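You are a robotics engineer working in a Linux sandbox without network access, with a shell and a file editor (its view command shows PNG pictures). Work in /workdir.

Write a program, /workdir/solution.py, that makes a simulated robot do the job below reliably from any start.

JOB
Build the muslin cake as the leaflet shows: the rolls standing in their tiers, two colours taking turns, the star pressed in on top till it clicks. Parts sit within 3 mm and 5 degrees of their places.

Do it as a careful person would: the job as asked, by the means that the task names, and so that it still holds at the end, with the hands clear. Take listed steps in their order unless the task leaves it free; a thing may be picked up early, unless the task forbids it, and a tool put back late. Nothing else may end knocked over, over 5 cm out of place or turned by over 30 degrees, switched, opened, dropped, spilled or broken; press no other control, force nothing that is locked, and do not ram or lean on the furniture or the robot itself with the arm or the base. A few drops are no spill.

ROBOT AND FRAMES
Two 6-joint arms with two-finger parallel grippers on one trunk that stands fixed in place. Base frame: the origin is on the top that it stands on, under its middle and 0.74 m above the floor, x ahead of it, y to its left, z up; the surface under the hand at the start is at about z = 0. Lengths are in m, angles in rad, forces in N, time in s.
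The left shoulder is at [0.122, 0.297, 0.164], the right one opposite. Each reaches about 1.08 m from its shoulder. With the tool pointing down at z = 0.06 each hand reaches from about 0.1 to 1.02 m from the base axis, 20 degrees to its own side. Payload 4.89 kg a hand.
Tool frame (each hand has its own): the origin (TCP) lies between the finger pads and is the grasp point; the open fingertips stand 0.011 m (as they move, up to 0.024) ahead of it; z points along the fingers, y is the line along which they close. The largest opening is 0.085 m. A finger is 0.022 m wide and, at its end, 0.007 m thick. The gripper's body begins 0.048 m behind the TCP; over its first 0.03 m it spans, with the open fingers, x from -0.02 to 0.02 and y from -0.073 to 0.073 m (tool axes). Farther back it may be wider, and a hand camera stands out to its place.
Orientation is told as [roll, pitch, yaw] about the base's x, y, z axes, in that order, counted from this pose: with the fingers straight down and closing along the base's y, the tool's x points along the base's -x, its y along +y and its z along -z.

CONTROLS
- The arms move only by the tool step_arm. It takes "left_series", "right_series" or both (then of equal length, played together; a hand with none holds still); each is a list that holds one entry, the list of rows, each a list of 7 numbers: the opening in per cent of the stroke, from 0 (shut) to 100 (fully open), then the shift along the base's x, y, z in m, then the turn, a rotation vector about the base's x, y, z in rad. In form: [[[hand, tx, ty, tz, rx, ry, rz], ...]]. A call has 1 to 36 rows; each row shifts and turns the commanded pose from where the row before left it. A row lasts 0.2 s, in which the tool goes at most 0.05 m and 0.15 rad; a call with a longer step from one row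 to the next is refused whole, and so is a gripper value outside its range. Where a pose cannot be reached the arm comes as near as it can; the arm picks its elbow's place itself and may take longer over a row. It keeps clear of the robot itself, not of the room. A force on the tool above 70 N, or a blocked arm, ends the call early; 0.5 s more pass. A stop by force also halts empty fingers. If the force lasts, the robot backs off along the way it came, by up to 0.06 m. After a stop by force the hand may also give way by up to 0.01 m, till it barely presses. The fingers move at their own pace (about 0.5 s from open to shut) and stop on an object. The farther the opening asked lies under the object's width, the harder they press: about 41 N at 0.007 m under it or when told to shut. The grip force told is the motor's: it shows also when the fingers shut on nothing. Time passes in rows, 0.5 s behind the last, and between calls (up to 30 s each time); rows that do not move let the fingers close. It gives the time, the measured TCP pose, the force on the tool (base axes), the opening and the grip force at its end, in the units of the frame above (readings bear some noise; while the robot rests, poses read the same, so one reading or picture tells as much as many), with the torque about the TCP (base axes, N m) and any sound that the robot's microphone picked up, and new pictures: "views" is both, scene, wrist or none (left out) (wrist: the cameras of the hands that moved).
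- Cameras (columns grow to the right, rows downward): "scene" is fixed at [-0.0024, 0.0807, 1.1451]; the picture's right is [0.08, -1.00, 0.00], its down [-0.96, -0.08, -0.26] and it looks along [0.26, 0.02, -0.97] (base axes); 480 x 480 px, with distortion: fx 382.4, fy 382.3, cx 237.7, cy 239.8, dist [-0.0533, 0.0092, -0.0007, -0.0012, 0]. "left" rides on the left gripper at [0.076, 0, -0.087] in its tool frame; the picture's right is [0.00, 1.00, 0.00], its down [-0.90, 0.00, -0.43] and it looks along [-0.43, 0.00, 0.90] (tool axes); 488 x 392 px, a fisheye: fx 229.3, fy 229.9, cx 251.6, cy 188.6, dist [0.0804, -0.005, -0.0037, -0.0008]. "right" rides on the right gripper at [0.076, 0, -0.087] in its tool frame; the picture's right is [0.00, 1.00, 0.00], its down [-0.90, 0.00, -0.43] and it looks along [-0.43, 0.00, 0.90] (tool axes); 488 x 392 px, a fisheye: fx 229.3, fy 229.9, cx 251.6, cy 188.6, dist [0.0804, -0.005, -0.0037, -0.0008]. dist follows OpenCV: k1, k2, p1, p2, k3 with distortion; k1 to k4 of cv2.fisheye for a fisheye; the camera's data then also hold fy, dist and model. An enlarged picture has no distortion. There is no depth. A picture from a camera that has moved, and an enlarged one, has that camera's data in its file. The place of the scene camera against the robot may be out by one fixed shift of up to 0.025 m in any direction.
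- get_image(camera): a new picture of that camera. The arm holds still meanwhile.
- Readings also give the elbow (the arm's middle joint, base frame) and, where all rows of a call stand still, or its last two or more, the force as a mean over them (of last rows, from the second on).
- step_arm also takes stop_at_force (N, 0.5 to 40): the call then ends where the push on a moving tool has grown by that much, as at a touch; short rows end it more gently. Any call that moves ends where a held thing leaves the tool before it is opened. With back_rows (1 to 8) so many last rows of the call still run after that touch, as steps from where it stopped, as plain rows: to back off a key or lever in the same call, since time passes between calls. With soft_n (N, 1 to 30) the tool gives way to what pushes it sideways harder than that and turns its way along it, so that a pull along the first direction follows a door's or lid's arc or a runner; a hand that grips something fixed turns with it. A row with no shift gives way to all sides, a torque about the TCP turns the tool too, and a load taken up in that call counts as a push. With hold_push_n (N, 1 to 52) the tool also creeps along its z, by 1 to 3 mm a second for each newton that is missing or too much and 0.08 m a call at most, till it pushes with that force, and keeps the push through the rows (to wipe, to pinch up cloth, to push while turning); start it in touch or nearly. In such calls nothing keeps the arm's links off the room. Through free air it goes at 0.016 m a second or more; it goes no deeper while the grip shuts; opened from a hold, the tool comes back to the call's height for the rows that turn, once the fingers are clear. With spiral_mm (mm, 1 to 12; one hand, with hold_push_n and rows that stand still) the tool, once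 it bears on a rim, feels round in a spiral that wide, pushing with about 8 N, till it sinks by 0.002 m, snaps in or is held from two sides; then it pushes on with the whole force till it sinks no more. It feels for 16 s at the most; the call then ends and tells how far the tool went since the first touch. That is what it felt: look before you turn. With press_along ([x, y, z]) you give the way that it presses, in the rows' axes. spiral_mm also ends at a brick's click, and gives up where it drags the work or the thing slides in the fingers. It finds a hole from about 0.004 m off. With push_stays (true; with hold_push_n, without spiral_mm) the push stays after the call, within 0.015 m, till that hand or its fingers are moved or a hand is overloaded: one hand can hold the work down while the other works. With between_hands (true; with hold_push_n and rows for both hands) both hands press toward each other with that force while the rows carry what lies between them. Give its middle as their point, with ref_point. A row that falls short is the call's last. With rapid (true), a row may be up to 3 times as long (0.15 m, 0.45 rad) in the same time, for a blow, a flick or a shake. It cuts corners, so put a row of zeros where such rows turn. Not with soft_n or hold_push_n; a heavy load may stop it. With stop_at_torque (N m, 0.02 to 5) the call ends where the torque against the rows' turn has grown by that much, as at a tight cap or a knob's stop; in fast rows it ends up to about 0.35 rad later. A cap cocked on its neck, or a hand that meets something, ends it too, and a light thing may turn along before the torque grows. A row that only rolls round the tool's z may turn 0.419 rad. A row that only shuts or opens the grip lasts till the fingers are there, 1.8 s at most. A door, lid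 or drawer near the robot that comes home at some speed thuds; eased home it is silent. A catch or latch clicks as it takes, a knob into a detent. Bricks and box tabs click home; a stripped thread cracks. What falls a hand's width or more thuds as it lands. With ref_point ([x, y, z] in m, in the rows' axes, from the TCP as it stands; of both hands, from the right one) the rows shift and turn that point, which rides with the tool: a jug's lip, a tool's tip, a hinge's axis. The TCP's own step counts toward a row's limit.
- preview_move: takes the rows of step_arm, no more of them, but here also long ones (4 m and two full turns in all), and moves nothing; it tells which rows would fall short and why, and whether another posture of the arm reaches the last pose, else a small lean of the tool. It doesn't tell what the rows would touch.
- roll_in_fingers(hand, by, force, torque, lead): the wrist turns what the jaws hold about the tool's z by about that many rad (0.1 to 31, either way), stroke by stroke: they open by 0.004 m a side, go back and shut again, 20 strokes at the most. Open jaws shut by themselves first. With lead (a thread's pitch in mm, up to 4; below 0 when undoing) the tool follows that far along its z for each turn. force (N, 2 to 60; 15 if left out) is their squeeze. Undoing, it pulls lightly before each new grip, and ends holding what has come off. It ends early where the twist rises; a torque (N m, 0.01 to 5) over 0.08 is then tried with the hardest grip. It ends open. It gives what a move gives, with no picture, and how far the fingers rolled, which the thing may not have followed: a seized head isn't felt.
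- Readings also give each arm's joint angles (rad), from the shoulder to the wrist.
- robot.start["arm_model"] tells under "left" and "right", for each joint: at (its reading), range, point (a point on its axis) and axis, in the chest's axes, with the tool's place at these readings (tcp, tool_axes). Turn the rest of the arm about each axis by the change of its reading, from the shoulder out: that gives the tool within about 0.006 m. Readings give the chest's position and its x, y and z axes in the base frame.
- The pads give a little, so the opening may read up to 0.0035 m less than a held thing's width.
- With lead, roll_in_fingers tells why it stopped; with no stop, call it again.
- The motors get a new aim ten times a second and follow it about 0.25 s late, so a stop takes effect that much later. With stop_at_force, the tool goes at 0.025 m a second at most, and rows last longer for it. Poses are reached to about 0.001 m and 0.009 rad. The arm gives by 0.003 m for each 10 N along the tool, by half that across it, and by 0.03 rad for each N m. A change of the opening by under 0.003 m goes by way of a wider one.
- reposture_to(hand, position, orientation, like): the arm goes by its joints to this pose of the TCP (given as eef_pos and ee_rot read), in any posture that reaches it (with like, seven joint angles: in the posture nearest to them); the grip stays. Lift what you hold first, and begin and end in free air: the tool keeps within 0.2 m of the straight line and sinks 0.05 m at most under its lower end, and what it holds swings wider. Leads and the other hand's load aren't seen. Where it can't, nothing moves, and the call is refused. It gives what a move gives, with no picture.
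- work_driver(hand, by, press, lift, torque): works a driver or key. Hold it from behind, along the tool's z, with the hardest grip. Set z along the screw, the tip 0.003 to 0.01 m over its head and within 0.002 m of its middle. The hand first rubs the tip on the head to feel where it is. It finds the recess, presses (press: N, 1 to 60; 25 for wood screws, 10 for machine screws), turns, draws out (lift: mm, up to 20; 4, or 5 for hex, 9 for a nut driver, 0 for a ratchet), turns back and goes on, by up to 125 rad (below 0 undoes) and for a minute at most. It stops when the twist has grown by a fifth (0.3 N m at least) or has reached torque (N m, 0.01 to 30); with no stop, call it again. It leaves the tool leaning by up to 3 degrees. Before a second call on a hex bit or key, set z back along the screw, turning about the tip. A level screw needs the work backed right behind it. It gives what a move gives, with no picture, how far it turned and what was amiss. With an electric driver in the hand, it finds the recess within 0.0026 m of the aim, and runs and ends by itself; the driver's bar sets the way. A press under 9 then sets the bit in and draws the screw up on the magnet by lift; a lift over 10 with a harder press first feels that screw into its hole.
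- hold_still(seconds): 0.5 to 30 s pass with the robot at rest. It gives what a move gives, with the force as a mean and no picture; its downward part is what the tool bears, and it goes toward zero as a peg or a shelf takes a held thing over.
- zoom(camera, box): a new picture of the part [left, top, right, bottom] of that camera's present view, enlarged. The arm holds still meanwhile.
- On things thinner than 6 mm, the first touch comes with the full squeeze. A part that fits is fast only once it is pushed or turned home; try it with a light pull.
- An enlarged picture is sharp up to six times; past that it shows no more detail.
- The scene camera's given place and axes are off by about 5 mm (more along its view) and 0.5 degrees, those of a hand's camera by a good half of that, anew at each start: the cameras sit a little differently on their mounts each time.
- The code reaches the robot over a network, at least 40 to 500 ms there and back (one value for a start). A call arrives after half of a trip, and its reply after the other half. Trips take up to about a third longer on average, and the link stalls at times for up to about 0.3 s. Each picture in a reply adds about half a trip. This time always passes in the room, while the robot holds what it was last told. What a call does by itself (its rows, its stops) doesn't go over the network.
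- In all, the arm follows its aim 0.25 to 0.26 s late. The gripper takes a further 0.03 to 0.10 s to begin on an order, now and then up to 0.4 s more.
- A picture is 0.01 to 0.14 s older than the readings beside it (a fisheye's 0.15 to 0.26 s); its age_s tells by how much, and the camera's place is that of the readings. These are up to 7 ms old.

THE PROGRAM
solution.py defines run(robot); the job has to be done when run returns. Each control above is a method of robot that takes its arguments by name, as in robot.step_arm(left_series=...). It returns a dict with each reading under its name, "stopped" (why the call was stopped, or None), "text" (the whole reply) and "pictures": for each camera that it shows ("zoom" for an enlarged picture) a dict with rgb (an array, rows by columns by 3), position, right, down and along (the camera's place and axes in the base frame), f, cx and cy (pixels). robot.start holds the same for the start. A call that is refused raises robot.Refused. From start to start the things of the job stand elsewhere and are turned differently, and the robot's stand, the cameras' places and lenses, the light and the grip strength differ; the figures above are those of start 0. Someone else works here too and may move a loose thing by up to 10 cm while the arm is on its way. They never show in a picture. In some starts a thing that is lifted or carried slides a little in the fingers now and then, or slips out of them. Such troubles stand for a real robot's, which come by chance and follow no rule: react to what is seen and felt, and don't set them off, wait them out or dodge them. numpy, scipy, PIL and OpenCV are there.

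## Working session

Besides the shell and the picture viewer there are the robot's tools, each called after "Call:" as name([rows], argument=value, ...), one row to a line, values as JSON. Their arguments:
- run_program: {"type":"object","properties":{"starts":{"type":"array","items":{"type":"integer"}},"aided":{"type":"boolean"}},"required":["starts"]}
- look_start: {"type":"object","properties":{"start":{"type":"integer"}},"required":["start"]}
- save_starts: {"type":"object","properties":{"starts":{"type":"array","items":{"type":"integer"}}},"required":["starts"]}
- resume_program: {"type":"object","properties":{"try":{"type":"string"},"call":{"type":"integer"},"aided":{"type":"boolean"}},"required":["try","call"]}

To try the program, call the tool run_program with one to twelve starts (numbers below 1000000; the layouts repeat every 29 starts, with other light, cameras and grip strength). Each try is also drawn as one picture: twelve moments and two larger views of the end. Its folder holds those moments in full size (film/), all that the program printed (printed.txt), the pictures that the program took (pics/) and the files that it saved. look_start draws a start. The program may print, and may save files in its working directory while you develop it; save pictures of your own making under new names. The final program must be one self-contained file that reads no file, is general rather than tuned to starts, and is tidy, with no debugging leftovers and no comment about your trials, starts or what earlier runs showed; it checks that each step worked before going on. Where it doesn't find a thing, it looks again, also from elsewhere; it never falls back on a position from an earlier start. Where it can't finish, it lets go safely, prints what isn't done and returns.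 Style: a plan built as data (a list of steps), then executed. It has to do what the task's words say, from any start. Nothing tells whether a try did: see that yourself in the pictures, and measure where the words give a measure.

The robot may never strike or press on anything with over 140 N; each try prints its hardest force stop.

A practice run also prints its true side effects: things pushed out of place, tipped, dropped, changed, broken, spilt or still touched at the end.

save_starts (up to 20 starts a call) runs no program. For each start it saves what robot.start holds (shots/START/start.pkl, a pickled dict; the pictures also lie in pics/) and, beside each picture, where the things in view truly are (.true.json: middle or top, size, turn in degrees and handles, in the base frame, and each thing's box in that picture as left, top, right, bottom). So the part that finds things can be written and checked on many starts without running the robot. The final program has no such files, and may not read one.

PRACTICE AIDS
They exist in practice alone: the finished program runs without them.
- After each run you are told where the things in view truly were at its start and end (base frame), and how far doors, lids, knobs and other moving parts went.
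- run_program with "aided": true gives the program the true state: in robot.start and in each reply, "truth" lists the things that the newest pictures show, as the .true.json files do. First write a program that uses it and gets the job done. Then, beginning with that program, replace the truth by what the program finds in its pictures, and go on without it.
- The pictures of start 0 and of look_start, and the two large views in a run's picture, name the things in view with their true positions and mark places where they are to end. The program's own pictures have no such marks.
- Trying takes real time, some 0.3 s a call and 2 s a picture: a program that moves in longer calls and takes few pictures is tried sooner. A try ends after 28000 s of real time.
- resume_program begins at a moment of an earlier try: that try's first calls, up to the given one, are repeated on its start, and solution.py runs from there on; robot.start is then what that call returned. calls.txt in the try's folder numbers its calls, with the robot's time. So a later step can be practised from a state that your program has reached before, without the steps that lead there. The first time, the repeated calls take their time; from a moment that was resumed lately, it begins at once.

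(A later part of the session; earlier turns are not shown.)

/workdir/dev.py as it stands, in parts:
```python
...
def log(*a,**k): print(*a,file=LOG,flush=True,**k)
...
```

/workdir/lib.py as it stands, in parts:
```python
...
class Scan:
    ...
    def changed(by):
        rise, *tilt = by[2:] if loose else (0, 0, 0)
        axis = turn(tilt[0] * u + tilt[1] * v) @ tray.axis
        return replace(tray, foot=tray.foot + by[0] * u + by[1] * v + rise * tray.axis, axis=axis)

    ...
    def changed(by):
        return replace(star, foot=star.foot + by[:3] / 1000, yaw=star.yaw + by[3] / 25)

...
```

```bash
cd /workdir; sed -n '/== stand muslin 1/,/== stand muslin 3/p' runs/012_start2/log.txt | grep -v "pic " | cut -c1-200 | head -120; tail -1 runs/012_start2/log.txt
```

```text
== stand muslin 1 (blue) in the board clock 231.1 309.3 cpu 85 wall 305
    mv 155 r 31 P([181.7, -843.8, 420.0],-1.60,0.00) err [0.2, 0.3, 0.3] [2, -2, -6] F [-0.5, 0.7, 0.2] w 85.4   
  choose -> (<blue muslin [255.0, 247.5, 0.0] ax[0.0, 0.0] s0.80>, M(7.7,left,park[181.7, -843.8, 420.0],P([258.5, 249.5, 72.6],0.52,0.00),(0.49, 0.004))) 0.5s
    mv 158 l 24 P([258.5, 249.5, 129.2],0.52,0.00) err [-1.6, -0.7, 2.9] [0, 0, 0] F [0.0, 0.1, 0.4] w 58.4   
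  fit_roll <blue muslin [255.0, 247.5, 0.0] ax[0.0, 0.0] s0.80> -> <blue muslin [255.4, 247.6, 0.0] ax[0.0, 0.0] s0.88> 0.1s
    mv 160 l 3 P([258.9, 249.6, 103.2],0.52,0.00) err [-2.2, -0.9, 0.5] [0, 0, 0] F [0.0, 0.3, 0.4] w 58.4   
    mv 161 l 1 P([260.9, 250.3, 103.2],0.52,0.00) err [-1.7, -1.2, 0.3] [0, 0, 0] F [0.3, -0.1, 0.7] w 58.4   
    mv 162 l 8 P([260.9, 250.3, 72.6],0.52,0.00) err [-0.2, -0.2, 0.3] [0, 0, 0] F [1.2, 0.4, 0.1] w 58.4 stop_at_force   
    mv 163 l 1 P([260.9, 250.3, 72.6],0.52,0.00) err [-0.2, -0.1, 0.7] [-2, -1, 0] F [-0.8, 0.8, 0.1] w 42.9   
    mv 164 l 3 P([260.9, 250.3, 84.6],0.52,0.00) err [-0.5, -0.4, -0.4] [0, 0, 0] F [-0.5, 0.0, -0.7] w 42.9   
    mv 165 l 5 P([260.9, 250.3, 141.2],0.52,0.00) err [-1.4, -1.5, 0.6] [0, 0, 0] F [0.2, -0.1, 0.1] w 42.9   
    mv 167 l 13 P([376.5, 2.6, 227.3],0.49,0.00) err [-1.3, 0.0, -0.5] [3, 1, 3] F [0.4, 1.8, 0.1] w 42.9   
  fit_tray <board [320.0, -27.5, 0.0] ax[0.0, 0.0] s1.39> -> <board [319.9, -29.0, 0.0] ax[0.0, 0.0] s1.00> 0.1s
  fit_roll <blue muslin [369.9, 0.0, 153.5] ax[0.1, -0.2] s0.80> -> <blue muslin [368.7, 1.2, 153.5] ax[0.1, -0.2] s0.79> 0.1s
    mv 170 l 4 P([374.2, -26.6, 197.3],0.49,0.00) err [0.1, -1.2, 0.6] [3, 1, 3] F [-0.5, 0.2, -0.7] w 42.9   
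    mv 171 l 1 P([374.3, -25.7, 197.3],0.49,0.00) err [0.4, -0.8, 0.8] [2, 1, 3] F [-0.8, 0.8, -0.8] w 42.9   
    mv 172 l 14 P([374.3, -25.7, 136.3],0.49,0.00) err [-1.5, -1.1, -0.5] [3, 1, 3] F [-1.0, -0.6, 0.5] w 42.9 stop_at_force   
    mv 173 l 1 P([371.8, -25.7, 132.3],0.49,0.00) err [-1.5, -0.3, -0.6] [3, 1, 3] F [0.8, -0.2, 0.2] w 42.9 stop_at_force   
    mv 174 l 1 P([373.1, -26.5, 132.3],0.49,0.00) err [-1.8, -1.0, 0.5] [3, 1, 3] F [0.2, 0.1, -0.6] w 42.9   
    mv 175 l 1 P([373.6, -25.9, 132.3],0.49,0.00) err [-1.6, -0.6, 0.8] [3, 1, 3] F [0.1, 0.2, 0.9] w 42.9   
    mv 176 l 10 P([373.6, -25.9, 95.3],0.49,0.00) err [-1.0, -0.5, 30.3] [3, 1, 3] F [0.1, 0.3, -0.4] w 42.9 stop_at_force stopped in row 4 (left hand): the force on the tool changed by as much as was
!! SETBACK ('the blue muslin did not go down into its place',)
    mv 177 l 14 P([372.6, -26.4, 185.6],0.49,0.00) err [1.6, -0.6, -0.6] [-3, -4, 0] F [0.8, -0.5, -0.9] w 42.9 stop_at_force   
    mv 179 l 11 P([476.4, -108.4, 103.3],0.49,0.00) err [0.3, -0.1, -0.5] [-3, -4, 0] F [-0.3, -0.6, -1.2] w 42.9   
    mv 180 l 10 P([476.4, -108.4, 65.3],0.49,0.00) err [0.2, -0.2, 8.1] [-3, -4, 0] F [0.3, 0.4, 0.8] w 42.9 stop_at_force stopped in row 9 (left hand): the force on the tool changed by as much as was
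    mv 181 l 1 P([476.6, -108.6, 73.4],0.49,-0.00) err [0.0, 0.0, -0.1] [3, 4, 0] F [0.3, 0.5, -0.5] w 48.9   
    mv 182 l 8 P([476.5, -108.6, 103.4],0.49,-0.00) err [0.5, 0.2, -0.1] [3, 4, 0] F [-0.6, 0.4, 0.0] w 48.9 stop_at_force   
    mv 183 l 3 P([476.5, -108.7, 129.4],0.49,-0.00) err [-0.4, 0.8, 0.1] [3, 4, 0] F [-0.5, -0.2, -0.2] w 48.9   
    mv 186 l 37 P([181.7, 843.6, 420.0],1.60,0.00) err [2.4, -0.6, 2.4] [-2, 2, -6] F [0.1, 0.5, 0.3] w 48.9   
    mv 189 l 16 P([122.3, 742.5, 330.0],0.30,0.35) err [0.4, -1.0, -0.1] [-2, 0, -2] F [-0.3, 0.9, 0.4] w 48.9   
    mv 193 l 7 P([122.3, 742.5, 330.0],0.30,-0.30) err [1.0, 0.4, 0.9] [2, 1, -4] F [0.7, -0.3, -0.7] w 48.9   
    mv 197 l 9 P([366.1, 837.4, 330.0],-0.30,-0.30) err [0.0, 0.2, 0.4] [5, 4, -1] F [-0.4, -1.0, 0.2] w 48.9   
    mv 201 l 15 P([366.1, 837.4, 330.0],1.20,0.70) err [-0.2, 0.4, 1.1] [0, 0, -1] F [0.4, -1.2, -0.2] w 48.9   
    mv 205 l 14 P([442.9, 768.2, 330.0],2.50,-0.30) err [0.7, -0.0, 0.2] [2, -4, -4] F [-0.4, -0.1, 0.4] w 48.9   
    mv 209 l 10 P([480.6, 452.2, 330.0],1.90,-0.30) err [0.8, -2.3, 1.7] [-1, 4, -3] F [1.2, -0.6, -0.9] w 48.9   
    mv 213 l 14 P([416.1, 425.0, 330.0],0.40,0.35) err [0.2, -0.4, 0.0] [-7, -1, -3] F [0.0, -0.3, 0.3] w 48.9   
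    mv 217 l 17 P([425.4, 209.1, 330.0],-1.70,0.70) err [0.6, -0.9, 1.0] [3, 2, -5] F [0.6, -0.2, 0.3] w 48.9   
    mv 221 l 9 P([376.2, 140.7, 330.0],-1.90,-0.30) err [1.5, 0.1, -0.2] [1, -4, -1] F [-0.1, -0.8, 0.0] w 48.9   
    mv 225 l 9 P([109.3, 95.1, 330.0],-1.00,-0.30) err [2.2, 1.3, 2.3] [0, -8, -3] F [-0.6, -0.1, -0.8] w 48.9   
    mv 229 l 7 P([116.3, -94.7, 330.0],-1.20,-0.30) err [-0.3, 0.3, 0.8] [5, -3, -2] F [0.2, 0.3, 0.1] w 48.9   
    mv 232 l 34 P([181.7, 843.6, 420.0],1.60,0.00) err [0.2, -2.4, -1.7] [-2, -2, -7] F [-0.7, 0.3, 0.8] w 48.9   
    mv 235 r 16 P([122.3, -742.7, 330.0],-0.30,0.35) err [0.1, 1.5, 0.0] [0, 1, -11] F [-0.5, 0.4, 0.5] w 85.4   
    mv 239 r 7 P([122.3, -742.7, 330.0],-0.30,-0.30) err [0.9, 0.8, 1.2] [2, 1, -2] F [-0.7, 0.1, -0.3] w 85.4   
    mv 243 r 9 P([366.1, -837.6, 330.0],0.30,-0.30) err [2.1, 0.2, 0.3] [4, 5, -7] F [0.5, 0.9, 0.4] w 85.4   
    mv 247 r 15 P([366.1, -837.6, 330.0],-1.20,0.70) err [0.8, 0.6, 1.1] [0, 7, -5] F [-0.4, 0.4, -0.4] w 85.4   
    mv 251 r 14 P([442.9, -768.4, 330.0],-2.50,-0.30) err [-0.5, 1.2, 1.0] [-5, -4, 1] F [-0.6, -0.5, 0.6] w 85.4   
    mv 255 r 10 P([480.6, -452.4, 330.0],-1.90,-0.30) err [1.6, -1.9, 0.9] [-3, -4, -7] F [0.2, 0.5, -0.3] w 85.4   
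    mv 259 r 14 P([416.1, -425.2, 330.0],-0.40,0.35) err [-0.0, 2.1, 0.7] [-1, 2, 0] F [0.5, 0.3, -0.1] w 85.4   
    mv 263 r 17 P([425.4, -209.3, 330.0],1.70,0.70) err [0.5, 0.6, 0.9] [-2, 1, -3] F [-0.4, -0.4, 0.3] w 85.4   
    mv 267 r 9 P([376.2, -140.9, 330.0],1.90,-0.30) err [0.8, 1.7, 0.2] [-6, 1, -7] F [0.0, -0.6, -0.1] w 85.4   
    mv 271 r 9 P([109.3, -95.3, 330.0],1.00,-0.30) err [0.8, 0.7, 0.1] [0, -4, -10] F [-0.3, 0.8, 0.8] w 85.4   
    mv 275 r 7 P([116.3, 94.5, 330.0],1.20,-0.30) err [-1.2, 1.8, -0.5] [-5, 2, -8] F [-0.3, -0.4, 0.3] w 85.4   
    mv 278 r 34 P([181.7, -843.8, 420.0],-1.60,0.00) err [0.1, -0.9, -0.8] [2, -5, -8] F [-0.3, -0.1, -0.3] w 85.4   
    mv 281 l 29 P([222.5, 149.8, 218.3],1.57,0.10) err [-1.4, -0.8, 0.6] [1, 2, -2] F [0.5, 0.2, 0.8] w 48.9   
  fit_roll <white muslin [222.5, 117.5, 0.0] ax[0.0, 0.0] s0.60> -> <white muslin [220.4, 118.5, 0.0] ax[0.0, 0.0] s0.88> 0.0s
    mv 285 l 6 P([80.0, 187.3, 218.3],1.57,0.10) err [1.4, -0.4, -0.0] [0, -2, -2] F [-0.1, 0.5, 0.4] w 48.9   
  fit_roll <white muslin [80.0, 155.0, 0.0] ax[0.0, 0.0] s0.53> -> <white muslin [75.5, 154.5, 0.0] ax[0.0, 0.0] s0.86> 0.0s
    mv 289 l 14 P([477.5, 4.8, 218.3],1.57,0.10) err [-0.1, -1.5, 0.3] [2, 2, -2] F [-0.3, -0.3, -1.0] w 48.9   
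  fit_roll <white muslin [477.5, -27.5, 0.0] ax[0.0, 0.0] s0.38> -> <white muslin [478.2, -28.3, 0.0] ax[0.0, 0.0] s0.85> 0.0s
  choose -> (<blue muslin [470.0, -115.0, 0.0] ax[0.0, 0.0] s0.75>, M(11.4,left,park[181.7, -843.8, 420.0],P([473.5, -113.0, 72.6],0.52,0.00),(0.49, 0.004))) 0.4s
    mv 293 l 14 P([473.5, -113.0, 129.2],0.52,0.00) err [-0.6, -0.4, 0.4] [0, 6, -4] F [0.6, 0.3, 0.4] w 58.0   
  fit_roll <blue muslin [470.0, -115.0, 0.0] ax[0.0, 0.0] s0.75> -> <blue muslin [471.1, -111.1, 0.0] ax[0.0, 0.0] s0.88> 0.0s
    mv 295 l 3 P([474.5, -109.1, 103.2],0.52,0.00) err [-0.7, -1.1, 0.6] [1, 4, -4] F [0.0, -0.3, 0.6] w 58.0   
    mv 296 l 1 P([475.2, -108.1, 103.2],0.52,0.00) err [-0.3, -1.4, -0.2] [1, 4, -4] F [0.1, 0.5, 0.2] w 58.0   
    mv 297 l 8 P([475.2, -108.1, 72.6],0.52,0.00) err [0.7, -0.9, 1.8] [1, 4, -4] F [0.1, 0.1, 0.1] w 58.0 stop_at_force   
    mv 298 l 1 P([475.2, -108.1, 72.6],0.52,0.00) err [0.7, -1.0, 2.2] [1, 4, -4] F [-0.9, -0.4, 2.9] w 43.3   
    mv 299 l 3 P([475.2, -108.1, 84.6],0.52,0.00) err [1.0, -1.4, 0.2] [-1, 3, -4] F [-0.2, 0.5, -0.1] w 43.3   
    mv 300 l 5 P([475.2, -108.1, 141.2],0.52,0.00) err [-0.3, -0.2, 1.5] [-1, 3, -4] F [0.7, 1.2, -1.0] w 43.3   
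    mv 302 l 10 P([376.2, 0.9, 228.8],0.49,0.00) err [-0.6, -1.6, 0.8] [1, 3, 1] F [0.0, 0.3, 0.0] w 43.3   
  fit_tray <board [319.9, -29.0, 0.0] ax[0.0, 0.0] s1.39> -> <board [320.2, -29.3, 0.0] ax[0.0, 0.0] s1.00> 0.1s
  fit_roll <blue muslin [370.8, -3.1, 154.8] ax[0.2, -0.0] s0.75> -> <blue muslin [369.6, -2.7, 154.8] ax[0.2, -0.0] s0.80> 0.0s
    mv 305 l 4 P([373.8, -26.5, 198.8],0.49,0.00) err [1.3, 0.8, 1.1] [1, 3, 1] F [0.1, 0.0, -1.1] w 43.3   
    mv 306 l 1 P([372.9, -27.2, 198.8],0.49,0.00) err [1.3, -0.1, 0.6] [1, 3, 1] F [-0.2, 0.1, -1.5] w 43.3   
    mv 307 l 1 P([372.7, -26.5, 198.8],0.49,0.00) err [0.9, 0.2, 0.9] [1, 3, 1] F [0.2, -0.1, 0.0] w 43.3   
    mv 308 l 14 P([372.7, -26.5, 137.8],0.49,0.00) err [0.1, -1.0, 0.5] [1, 3, 1] F [-0.2, 0.5, -0.2] w 43.3 stop_at_force   
    mv 309 l 1 P([370.2, -26.6, 133.8],0.49,0.00) err [0.9, -0.7, 0.6] [1, 3, 1] F [-0.1, 0.3, -0.3] w 43.3 stop_at_force   
    mv 310 l 1 P([370.6, -25.9, 133.8],0.49,0.00) err [0.7, 0.1, 0.5] [1, 3, 1] F [1.4, 0.0, -0.8] w 43.3   
    mv 311 l 1 P([370.9, -26.6, 133.8],0.49,0.00) err [1.1, 0.1, 0.4] [1, 3, 1] F [0.1, 0.3, 0.0] w 43.3   
    mv 312 l 1 P([370.4, -26.7, 133.8],0.49,0.00) err [0.4, -0.6, 0.4] [1, 2, 1] F [0.5, 0.8, -1.0] w 43.3   
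    mv 313 l 1 P([371.0, -26.1, 133.8],0.49,0.00) err [-0.1, -1.1, 0.4] [1, 3, 1] F [-0.3, 0.0, -1.6] w 43.3   
    mv 314 l 10 P([371.0, -26.1, 96.8],0.49,0.00) err [0.5, -0.8, 30.4] [1, 3, 1] F [-1.0, -0.4, 0.0] w 43.3 stop_at_force stopped in row 4 (left hand): the force on the tool changed by as much as was
!! SETBACK ('the blue muslin did not go down into its place',)
    mv 315 l 14 P([371.8, -26.8, 187.2],0.49,0.01) err [-0.6, 0.6, -0.6] [2, 1, 0] F [-0.2, 0.3, -0.4] w 43.3 stop_at_force   
    mv 317 l 11 P([475.8, -108.0, 104.8],0.49,0.00) err [-0.7, -1.2, -2.6] [0, 1, 0] F [1.6, 0.3, 0.1] w 43.3   
    mv 318 l 10 P([475.8, -108.0, 66.8],0.49,0.00) err [-0.1, -0.4, 8.1] [-1, 2, 0] F [0.7, 0.1, -0.4] w 43.3 stop_at_force stopped in row 9 (left hand): the force on the tool changed by as much as wa
    mv 319 l 1 P([475.7, -108.4, 74.9],0.49,0.00) err [0.0, 0.0, -0.1] [0, 0, 0] F [-0.2, -0.1, -0.7] w 48.8   
    mv 320 l 8 P([475.8, -108.3, 103.3],0.49,0.00) err [-1.1, -0.5, 0.5] [0, -1, 0] F [0.6, -0.5, 0.4] w 48.8 stop_at_force   
    mv 321 l 3 P([475.9, -108.3, 129.3],0.49,0.00) err [-0.8, -0.5, -0.6] [0, 0, 0] F [-0.2, -0.6, 0.0] w 48.8   
    mv 324 l 37 P([181.7, 843.6, 420.0],1.60,0.00) err [-0.2, -0.7, 1.0] [-2, -2, -5] F [0.4, -0.9, -0.8] w 48.8   
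    mv 327 l 16 P([122.3, 742.5, 330.0],0.30,0.35) err [-1.6, -0.7, 2.4] [-2, -4, -6] F [-0.8, -0.2, -0.1] w 48.8   
    mv 331 l 7 P([122.3, 742.5, 330.0],0.30,-0.30) err [-0.1, -0.1, 0.8] [-2, -5, -2] F [0.1, -0.5, 1.3] w 48.8   
    mv 335 l 9 P([366.1, 837.4, 330.0],-0.30,-0.30) err [-0.6, 1.0, 0.4] [-6, -3, 1] F [0.1, -0.1, 0.0] w 48.8   
    mv 339 l 15 P([366.1, 837.4, 330.0],1.20,0.70) err [-0.5, -0.6, 0.0] [0, -5, 3] F [0.0, -0.9, -0.1] w 48.8   
    mv 343 l 14 P([442.9, 768.2, 330.0],2.50,-0.30) err [0.5, -0.3, 0.4] [1, 2, -3] F [0.0, 0.1, 0.0] w 48.8   
    mv 347 l 10 P([480.6, 452.2, 330.0],1.90,-0.30) err [1.7, -1.7, -0.5] [5, 0, -4] F [-1.5, 0.7, 0.0] w 48.8   
    mv 351 l 14 P([416.1, 425.0, 330.0],0.40,0.35) err [-0.9, -1.1, 0.5] [-3, -10, -9] F [0.9, 0.0, 0.6] w 48.8   
    mv 355 l 17 P([425.4, 209.1, 330.0],-1.70,0.70) err [-0.3, -0.5, -0.4] [-3, 6, -1] F [-0.3, 0.3, -0.2] w 48.8   
    mv 359 l 9 P([376.2, 140.7, 330.0],-1.90,-0.30) err [1.5, -0.6, -0.3] [-3, -1, -5] F [0.2, -0.2, -0.4] w 48.8   
    mv 363 l 9 P([109.3, 95.1, 330.0],-1.00,-0.30) err [0.8, 1.3, 2.3] [-6, -4, 0] F [0.6, -0.4, -0.8] w 48.8   
    mv 367 l 7 P([116.3, -94.7, 330.0],-1.20,-0.30) err [-0.2, -2.1, 0.0] [-5, -2, -1] F [0.7, 0.9, 0.0] w 48.8   
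    mv 370 l 34 P([181.7, 843.6, 420.0],1.60,0.00) err [0.0, -1.7, -1.2] [5, 0, -7] F [0.5, 0.3, -0.8] w 48.8   
    mv 373 r 16 P([122.3, -742.7, 330.0],-0.30,0.35) err [0.7, -1.2, -0.2] [3, 3, -8] F [-0.5, 0.7, -0.1] w 85.4   
    mv 377 r 7 P([122.3, -742.7, 330.0],-0.30,-0.30) err [0.2, -1.0, 0.5] [5, -1, -8] F [0.9, 0.0, -0.7] w 85.4   
    mv 381 r 9 P([366.1, -837.6, 330.0],0.30,-0.30) err [-0.1, -1.2, 0.5] [7, 7, -7] F [-0.3, 0.3, -0.6] w 85.4   
    mv 385 r 15 P([366.1, -837.6, 330.0],-1.20,0.70) err [1.0, -0.7, -0.5] [-4, -1, -9] F [0.4, 1.0, 0.0] w 85.4   
    mv 389 r 14 P([442.9, -768.4, 330.0],-2.50,-0.30) err [1.0, 0.3, -1.7] [-7, -2, -1] F [-0.2, -0.4, 0.0] w 85.4   
    mv 393 r 10 P([480.6, -452.4, 330.0],-1.90,-0.30) err [0.8, 0.5, -3.8] [-6, -5, 0] F [-0.3, -0.7, 0.4] w 85.4   
    mv 397 r 15 P([416.1, -425.2, 330.0],-0.40,0.35) err [-0.7, -0.3, 3.0] [0, 4, -2] F [0.2, -0.2, -0.4] w 85.4   
    mv 401 r 17 P([425.4, -209.3, 330.0],1.70,0.70) err [0.6, 0.2, 3.3] [-7, -3, 0] F [-1.0, -0.7, 0.8] w 85.4   
    mv 405 r 9 P([376.2, -140.9, 330.0],1.90,-0.30) err [-0.0, -0.9, 4.0] [-5, -2, -5] F [-0.6, -0.5, -0.7] w 85.4   
    mv 409 r 10 P([109.3, -95.3, 330.0],1.00,-0.30) err [0.2, -0.3, 0.3] [-3, -4, 2] F [0.1, -1.1, -0.3] w 85.4   
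    mv 413 r 7 P([116.3, 94.5, 330.0],1.20,-0.30) err [-1.1, 0.6, -0.8] [-2, -4, -2] F [-0.3, -0.3, 0.5] w 85.4   
    mv 416 r 34 P([181.7, -843.8, 420.0],-1.60,0.00) err [0.0, 2.1, -0.8] [2, 2, 4] F [-0.8, -0.1, 0.0] w 85.4   
    mv 419 l 29 P([222.5, 149.8, 218.3],1.57,0.10) err [-0.2, 0.4, 0.8] [4, -4, -1] F [0.4, 0.4, -0.4] w 48.8   
  fit_roll <white muslin [222.5, 117.5, 0.0] ax[0.0, 0.0] s0.64> -> <white muslin [220.5, 118.7, 0.0] ax[0.0, 0.0] s0.86> 0.0s
    mv 423 l 6 P([80.0, 187.3, 218.3],1.57,0.10) err [1.1, -2.2, 2.4] [4, -5, -1] F [0.4, -0.2, -0.1] w 48.8   
  fit_roll <white muslin [80.0, 155.0, 0.0] ax[0.0, 0.0] s0.50> -> <white muslin [75.7, 154.5, 0.0] ax[0.0, 0.0] s0.82> 0.0s
    mv 427 l 14 P([477.5, 4.8, 218.3],1.57,0.10) err [-1.4, -0.3, 2.5] [6, -2, -2] F [-0.8, 0.3, -0.9] w 48.8   
  fit_roll <white muslin [477.5, -27.5, 0.0] ax[0.0, 0.0] s0.35> -> <white muslin [478.5, -28.4, 0.0] ax[0.0, 0.0] s0.89> 0.0s
  choose -> (<blue muslin [470.0, -112.5, 0.0] ax[0.0, 0.0] s0.74>, M(11.4,left,park[181.7, -843.8, 420.0],P([473.5, -110.5, 72.6],0.52,0.00),(0.49, 0.004))) 0.5s
end cpu 175 wall 1317
```

```bash
cd /workdir && cat > lg.sh <<'E'
#!/bin/sh
# lg.sh RUN FROM TO : compact log between two patterns, without survey moves
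sed -n "/$2/,/$3/p" /workdir/runs/$1/log.txt | grep -v "pic " | grep -v ",330.0\]\|,420.0\]\|,370.0\]" | sed 's/stop_at_force/sf/; s/stopped in row \([0-9]*\).*the force on the tool changed.*/STOP\1/; s/^ *//; s/, /,/g; s/ax\[0.0,0.0\] //g' | cut -c1-${4:-170}
E
chmod +x lg.sh; ./lg.sh 012_start2 "== stand muslin 3" "== stand face cloth 2" | grep -v "^mv [0-9]* . 1 " | head -150
```

```text
== stand muslin 3 (blue) in the board clock 1103.0 1025.4 cpu 158 wall 798
choose -> (<blue muslin [340.0,260.0,0.0] s0.77>,M(11.4,left,park[181.7,-843.8,420.0],P([336.5,262.0,72.6],2.62,0.00),(2.57,0.004))) 0.8s
mv 624 l 11 P([336.5,262.0,129.2],2.62,0.00) err [2.1,-0.1,0.6] [-4,3,-3] F [-0.1,-0.3,0.4] w 58.0   
fit_roll <blue muslin [340.0,260.0,0.0] s0.77> -> <blue muslin [340.0,260.3,0.0] s0.89> 0.0s
mv 626 l 3 P([336.6,262.3,103.2],2.62,0.00) err [2.3,1.9,0.8] [-3,2,-3] F [0.1,0.5,0.4] w 58.0   
mv 631 l 8 P([335.8,261.3,72.6],2.62,0.00) err [-0.0,1.3,-1.0] [-3,2,-4] F [-0.8,-0.6,0.1] w 58.0 sf   
mv 633 l 3 P([335.8,261.3,84.6],2.62,0.00) err [0.7,1.9,-1.4] [-3,2,-5] F [0.7,-0.1,-0.8] w 43.8   
mv 634 l 5 P([335.8,261.3,141.2],2.62,0.00) err [2.1,2.1,0.4] [-3,2,-3] F [0.9,0.1,-0.2] w 43.8   
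mv 637 l 51 P([266.2,6.0,225.9],-3.72,-0.00) err [0.5,1.1,-0.4] [-8,5,-6] F [-0.9,-0.5,-1.0] w 43.3   
fit_tray <board [319.9,-28.9,0.0] s1.39> -> <board [320.4,-29.0,0.0] s1.00> 0.1s
fit_roll <blue muslin [270.4,3.9,153.6] ax[0.3,0.4] s0.77> -> <blue muslin [270.5,3.7,153.6] ax[0.3,0.4] s0.84> 0.1s
mv 640 l 4 P([291.0,14.6,195.9],2.57,-0.00) err [-0.7,1.9,-1.3] [-2,-3,-6] F [0.3,0.1,0.2] w 43.3   
mv 642 l 14 P([291.5,13.1,134.9],2.57,-0.00) err [-0.0,0.8,-0.4] [-2,-3,-6] F [-0.4,0.3,-0.2] w 43.3 sf   
mv 648 l 10 P([292.7,13.3,93.9],2.57,-0.00) err [0.1,0.5,2.3] [-2,-3,-6] F [0.6,-0.8,1.0] w 43.3 sf STOP10
mv 650 l 8 P([292.7,13.9,127.5],2.56,0.00) err [0.2,1.2,0.6] [-2,1,0] F [-0.2,0.5,-0.4] w 48.8 sf   
mv 651 l 3 P([292.7,13.9,153.5],2.56,0.00) err [0.3,1.3,-0.5] [-2,1,0] F [0.2,-0.6,0.9] w 48.8   
fit_roll <blue muslin [297.7,10.3,24.0] s0.84> -> <blue muslin [296.6,11.0,24.0] s0.86> 0.1s
== stand muslin 4 (white) in the board clock 1160.3 1025.4 cpu 160 wall 835
choose -> (<white muslin [318.7,162.4,0.0] s0.86>,M(11.4,left,park[181.7,-843.8,420.0],P([315.2,160.4,72.6],3.67,0.00),(3.6,0.004))) 0.6s
mv 655 l 11 P([315.2,160.4,129.2],3.67,0.00) err [1.2,4.4,-0.4] [-2,4,-2] F [-1.3,-0.5,-0.2] w 57.9   
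fit_roll <white muslin [318.7,162.4,0.0] s0.86> -> <white muslin [319.4,162.4,0.0] s0.86> 0.0s
mv 657 l 3 P([316.0,160.4,103.2],-2.62,0.00) err [-0.1,-2.8,-0.5] [3,-2,-2] F [-0.3,0.4,-0.7] w 57.9   
mv 659 l 8 P([316.1,162.9,72.6],-2.62,0.00) err [-0.5,-3.8,0.3] [3,-2,-2] F [-0.7,0.7,-0.2] w 57.9 sf   
mv 662 l 3 P([316.1,162.9,84.6],-2.62,0.00) err [-0.6,0.8,0.2] [-4,-7,7] F [-0.3,-0.2,0.2] w 43.2   
mv 663 l 5 P([316.1,162.9,141.2],-2.62,0.00) err [0.1,0.1,1.1] [-4,0,7] F [0.1,0.3,0.1] w 43.2   
mv 665 l 12 P([263.5,-57.4,227.2],-2.68,0.00) err [1.0,-0.8,-2.5] [-2,-1,0] F [0.6,-0.7,-0.7] w 43.2   
fit_tray <board [320.4,-29.0,0.0] s1.39> -> <board [320.3,-29.1,0.0] s1.00> 0.1s
fit_roll <white muslin [267.4,-56.9,151.5] ax[-0.1,0.1] s0.86> -> <white muslin [268.1,-56.1,151.5] ax[-0.1,0.1] s0.84> 0.1s
mv 668 l 4 P([268.9,-32.5,197.2],-2.68,0.00) err [-0.0,-0.9,-1.5] [-4,-2,0] F [-0.1,0.5,-1.0] w 43.2   
mv 670 l 14 P([268.8,-31.4,136.2],-2.68,0.00) err [0.8,0.1,1.1] [-4,-2,0] F [-0.2,-0.1,-0.9] w 43.2 sf   
mv 676 l 10 P([270.7,-31.4,95.2],-2.68,0.00) err [0.5,-0.3,2.0] [-4,-2,0] F [-0.2,0.5,0.6] w 43.2 sf STOP10
mv 678 l 8 P([271.1,-31.8,127.3],-2.68,0.00) err [-0.3,-0.1,0.8] [-4,-2,0] F [-0.2,0.1,-1.0] w 48.8 sf   
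mv 679 l 3 P([271.0,-31.8,153.3],-2.68,0.00) err [-1.6,0.8,1.5] [-3,-3,0] F [0.0,-0.1,-0.7] w 48.8   
fit_roll <white muslin [274.9,-28.7,24.0] s0.84> -> <white muslin [274.0,-30.1,24.0] s0.88> 0.0s
== stand muslin 5 (blue) in the board clock 1206.9 1025.4 cpu 161 wall 864
choose -> (<blue muslin [295.0,355.0,0.0] s0.78>,M(11.4,left,park[181.7,-843.8,420.0],P([294.0,351.1,72.6],4.45,0.00),(4.64,0.004))) 0.4s
mv 683 l 13 P([294.0,351.1,129.2],4.45,0.00) err [0.4,-0.1,-1.4] [-3,3,-1] F [-0.2,0.3,1.0] w 57.7   
fit_roll <blue muslin [295.0,355.0,0.0] s0.78> -> <blue muslin [293.6,356.4,0.0] s0.89> 0.1s
mv 685 l 3 P([292.6,352.5,103.2],-1.83,0.00) err [-0.4,2.3,0.2] [-2,1,-1] F [0.0,-0.1,-0.2] w 57.7   
mv 687 l 8 P([292.9,350.5,72.6],-1.83,0.00) err [-0.2,0.5,-0.2] [-2,1,-1] F [-0.4,0.8,0.7] w 57.7 sf   
mv 689 l 3 P([292.9,350.5,84.6],-1.83,0.00) err [0.2,0.9,-0.4] [-2,1,-1] F [0.6,-0.4,-0.1] w 43.1   
mv 690 l 5 P([292.9,350.5,141.2],-1.83,0.00) err [-1.1,1.3,1.9] [-1,2,-1] F [-1.0,0.6,-1.3] w 43.1   
mv 692 l 18 P([315.8,-93.1,226.6],-1.64,-0.00) err [-0.4,0.5,1.8] [-2,-2,4] F [-0.3,0.1,-0.9] w 43.1   
fit_tray <board [320.3,-29.1,0.0] s1.39> -> <board [320.3,-28.9,0.0] s1.00> 0.1s
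fit_roll <blue muslin [315.9,-87.3,155.8] ax[-0.1,0.1] s0.78> -> <blue muslin [315.8,-86.1,155.8] ax[-0.1,0.1] s0.79> 0.0s
mv 695 l 4 P([296.6,-77.4,196.6],-1.64,-0.00) err [0.1,1.2,-0.1] [-2,-4,4] F [0.6,0.0,-0.9] w 43.1   
mv 697 l 14 P([296.3,-78.3,135.6],-1.64,-0.00) err [0.4,1.0,0.5] [-2,-2,4] F [0.1,-0.1,-0.5] w 43.1 sf   
mv 699 l 10 P([296.3,-75.4,94.6],-1.64,-0.00) err [0.2,0.9,2.1] [-2,-2,4] F [-0.3,-0.3,0.8] w 43.1 sf STOP10
mv 701 l 8 P([296.5,-74.4,127.4],-1.64,-0.00) err [-0.9,-0.3,-1.0] [0,-4,0] F [-0.3,0.6,0.4] w 48.6 sf   
mv 702 l 3 P([296.5,-74.3,153.4],-1.64,-0.00) err [-0.6,-0.8,-1.9] [0,-4,0] F [0.1,0.2,0.5] w 48.6   
fit_roll <blue muslin [296.9,-67.8,24.0] s0.79> -> <blue muslin [296.7,-69.0,24.0] s0.87> 0.0s
== stand muslin 6 (white) in the board clock 1248.5 1025.4 cpu 162 wall 895
choose -> (<white muslin [75.6,154.7,0.0] s0.85>,M(11.7,left,park[181.7,-843.8,420.0],P([75.6,154.7,84.6],5.24,0.00),(5.24,0.0))) 0.3s
mv 706 l 14 P([75.6,154.7,129.2],5.24,0.00) err [-1.0,0.4,-1.6] [3,4,-2] F [-0.4,0.0,1.0] w 57.9   
fit_roll <white muslin [75.6,154.7,0.0] s0.85> -> <white muslin [75.8,154.7,0.0] s0.86> 0.1s
mv 708 l 3 P([75.8,154.7,103.2],-1.05,0.00) err [-2.1,-0.3,-1.2] [2,3,-2] F [0.3,0.4,0.2] w 57.9   
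mv 713 l 6 P([76.8,155.2,84.6],-1.05,0.00) err [-0.4,-0.7,-0.7] [2,3,-2] F [0.2,0.3,0.0] w 57.9 sf   
mv 715 l 3 P([76.8,155.2,96.6],-1.05,0.00) err [-0.3,-0.6,-0.6] [2,3,-2] F [0.1,0.1,-0.7] w 43.3   
mv 716 l 4 P([76.8,155.2,141.2],-1.05,0.00) err [-1.7,-0.2,-1.8] [2,3,-2] F [0.1,0.9,-0.1] w 43.3   
mv 718 l 16 P([352.1,-84.1,238.3],-1.05,0.00) err [0.6,0.3,-1.6] [-1,2,-2] F [-0.4,0.5,-0.6] w 43.3   
fit_tray <board [320.3,-28.9,0.0] s1.39> -> <board [320.5,-28.9,0.0] s1.00> 0.1s
fit_roll <white muslin [352.3,-83.4,152.4] ax[0.1,0.1] s0.85> -> <white muslin [352.1,-83.0,152.4] ax[0.1,0.1] s0.80> 0.0s
mv 721 l 3 P([344.9,-71.2,208.3],-1.05,0.00) err [-0.0,0.4,1.0] [-1,2,-2] F [0.3,-0.8,0.1] w 43.3   
mv 722 l 14 P([344.9,-71.2,147.3],-1.05,0.00) err [0.6,0.4,-0.5] [-1,2,-2] F [0.1,0.5,-0.5] w 43.3 sf   
mv 728 l 6 P([343.6,-69.1,122.3],-1.05,0.00) err [-0.2,-0.0,-1.1] [-1,2,-2] F [-0.3,0.3,-0.9] w 43.3 sf   
mv 730 l 6 P([343.7,-69.1,140.2],-1.05,0.00) err [-0.2,-0.2,-0.3] [-1,2,-2] F [-0.1,-0.4,-0.8] w 48.7 sf   
mv 731 l 3 P([343.7,-69.2,166.2],-1.05,0.00) err [-0.9,1.1,0.4] [-1,2,-2] F [0.4,0.2,-0.8] w 48.7   
fit_roll <white muslin [343.2,-68.2,24.0] s0.80> -> <white muslin [343.2,-68.3,24.0] s0.87> 0.0s
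== put the wide tier on the peg clock 1294.7 1025.4 cpu 163 wall 928
choose -> (<wide tier [442.5,202.5,0.0] s1.28>,M(11.9,left,park[181.7,-843.8,420.0],P([442.5,202.5,61.9],5.50,0.00),(5.5,0.0))) 0.5s
mv 735 l 10 P([442.5,202.5,134.7],5.50,0.00) err [1.4,1.8,1.6] [4,4,-4] F [0.9,1.5,0.5] w 48.1   
fit_tray <wide tier [442.5,202.5,0.0] s1.28> -> <wide tier [442.8,203.4,0.0] s1.00> 0.1s
mv 737 l 3 P([442.8,203.4,108.7],-0.79,0.00) err [-0.2,1.8,0.7] [4,1,-6] F [0.5,0.1,0.0] w 48.1   
mv 741 l 11 P([443.1,202.3,61.9],-0.79,0.00) err [-1.3,-0.3,-0.6] [4,1,-6] F [0.0,-0.3,1.0] w 48.1 sf   
mv 743 l 3 P([443.1,202.3,73.9],-0.79,0.00) err [-1.6,-0.4,-1.8] [4,1,-6] F [0.2,-0.3,-0.1] w 34.3   
mv 744 l 6 P([443.1,202.3,146.7],-0.79,0.00) err [-1.3,0.5,0.7] [4,1,-6] F [-0.2,0.9,-0.7] w 34.3   
mv 746 l 13 P([376.8,-85.2,215.5],-0.79,0.00) err [0.1,-0.5,0.1] [1,-1,-6] F [-0.6,0.4,0.2] w 34.3   
fit_tray <board [320.5,-28.9,0.0] s1.39> -> <board [320.6,-28.7,0.0] s0.99> 0.1s
fit_tray <wide tier [376.9,-85.6,154.1] ax[-0.1,-0.1] s1.28> -> <wide tier [377.2,-84.9,154.0] ax[-0.4,0.4] s0.88> 0.1s
mv 749 l 5 P([320.8,-29.9,185.6],-0.79,0.01) err [-0.6,-1.2,-0.9] [1,-3,-6] F [0.1,0.4,0.0] w 34.3   
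mv 754 l 7 P([320.8,-29.6,159.6],-0.79,0.01) err [-0.8,0.2,13.5] [0,-5,-6] F [0.1,0.0,0.5] w 34.3 sf STOP5
mv 755 l 3 P([320.0,-29.4,173.1],-0.79,0.01) err [-0.7,2.2,-10.9] [-16,4,9] F [0.3,-0.8,0.4] w 34.3 hold_push_n spiral_mm stopped in row 3 (left hand): it sank and bears 
mv 758 l 12 P([319.2,-27.4,209.2],-0.78,0.00) err [-0.5,0.1,-0.7] [-3,0,0] F [-1.1,0.2,-0.1] w 38.7 sf   
mv 759 l 3 P([319.2,-27.4,235.2],-0.78,0.00) err [-1.1,-0.1,-0.6] [-3,0,0] F [-0.2,0.8,0.5] w 38.7   
fit_tray <wide tier [320.6,-28.7,100.0] s0.88> -> <wide tier [319.2,-27.8,100.0] s1.00> 0.1s
== stand face cloth 1 (yellow) in the wide tier clock 1345.0 1025.4 cpu 164 wall 969
choose -> (<yellow face cloth [167.5,-47.5,0.0] s0.74>,M(11.3,left,park[181.7,-843.8,420.0],P([171.0,-45.5,59.0],0.52,0.00),(0.49,0.004))) 0.4s
mv 763 l 16 P([171.0,-45.5,112.2],0.52,0.00) err [-0.5,-0.5,-0.1] [3,-2,0] F [0.7,-0.3,1.0] w 46.5   
fit_roll <yellow face cloth [167.5,-47.5,0.0] s0.74> -> <yellow face cloth [168.0,-47.8,0.0] s0.89> 0.0s
mv 765 l 3 P([171.5,-45.8,86.2],0.52,0.00) err [0.0,-1.4,-0.4] [4,-2,-2] F [-0.5,-0.5,-0.3] w 46.5   
mv 768 l 8 P([171.2,-45.3,59.0],0.52,0.00) err [-0.5,-1.1,-0.0] [3,-2,0] F [0.2,0.4,0.8] w 46.5 sf   
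mv 770 l 3 P([171.2,-45.3,71.0],0.52,0.00) err [-0.6,-1.2,0.8] [3,-1,0] F [0.4,0.6,0.4] w 32.3   
mv 771 l 5 P([171.2,-45.3,124.2],0.52,0.00) err [0.1,-0.6,0.9] [3,-1,0] F [0.0,0.1,-1.0] w 32.3   
mv 773 l 13 P([377.0,1.7,275.8],0.49,-0.00) err [0.2,1.9,-0.8] [3,6,0] F [0.1,0.1,0.2] w 32.3   
fit_tray <wide tier [320.6,-28.7,100.0] s0.88> -> <wide tier [318.8,-27.5,100.0] s0.98> 0.1s
fit_roll <yellow face cloth [374.2,2.3,215.7] ax[0.3,-0.1] s0.74> -> <yellow face cloth [373.9,2.4,215.7] ax[0.3,-0.1] s0.81> 0.0s
mv 776 l 4 P([358.6,-25.2,245.8],0.49,-0.00) err [-0.7,-0.1,-0.1] [-3,1,2] F [0.0,0.1,-0.1] w 32.3   
mv 778 l 12 P([359.3,-25.1,196.3],0.49,-0.00) err [-0.3,-1.0,0.5] [-3,1,2] F [0.6,-0.2,-0.1] w 32.3 sf   
mv 784 l 8 P([357.0,-24.0,161.3],0.49,-0.00) err [0.2,0.1,2.2] [-3,1,2] F [0.2,-0.2,1.3] w 32.3 sf STOP8
mv 786 l 7 P([357.2,-23.9,190.5],0.50,0.00) err [-0.3,-0.1,0.3] [-2,-1,0] F [0.4,-0.7,-0.3] w 37.9 sf   
mv 787 l 3 P([357.2,-23.9,216.5],0.50,0.00) err [-0.3,-0.3,0.3] [-2,-1,0] F [0.2,-0.3,-0.4] w 37.9   
fit_roll <yellow face cloth [353.1,-26.7,104.0] s0.81> -> <yellow face cloth [354.5,-24.4,104.0] s0.87> 0.0s
== stand face cloth 2 (green) in the wide tier clock 1391.0 1025.4 cpu 165 wall 1005
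```

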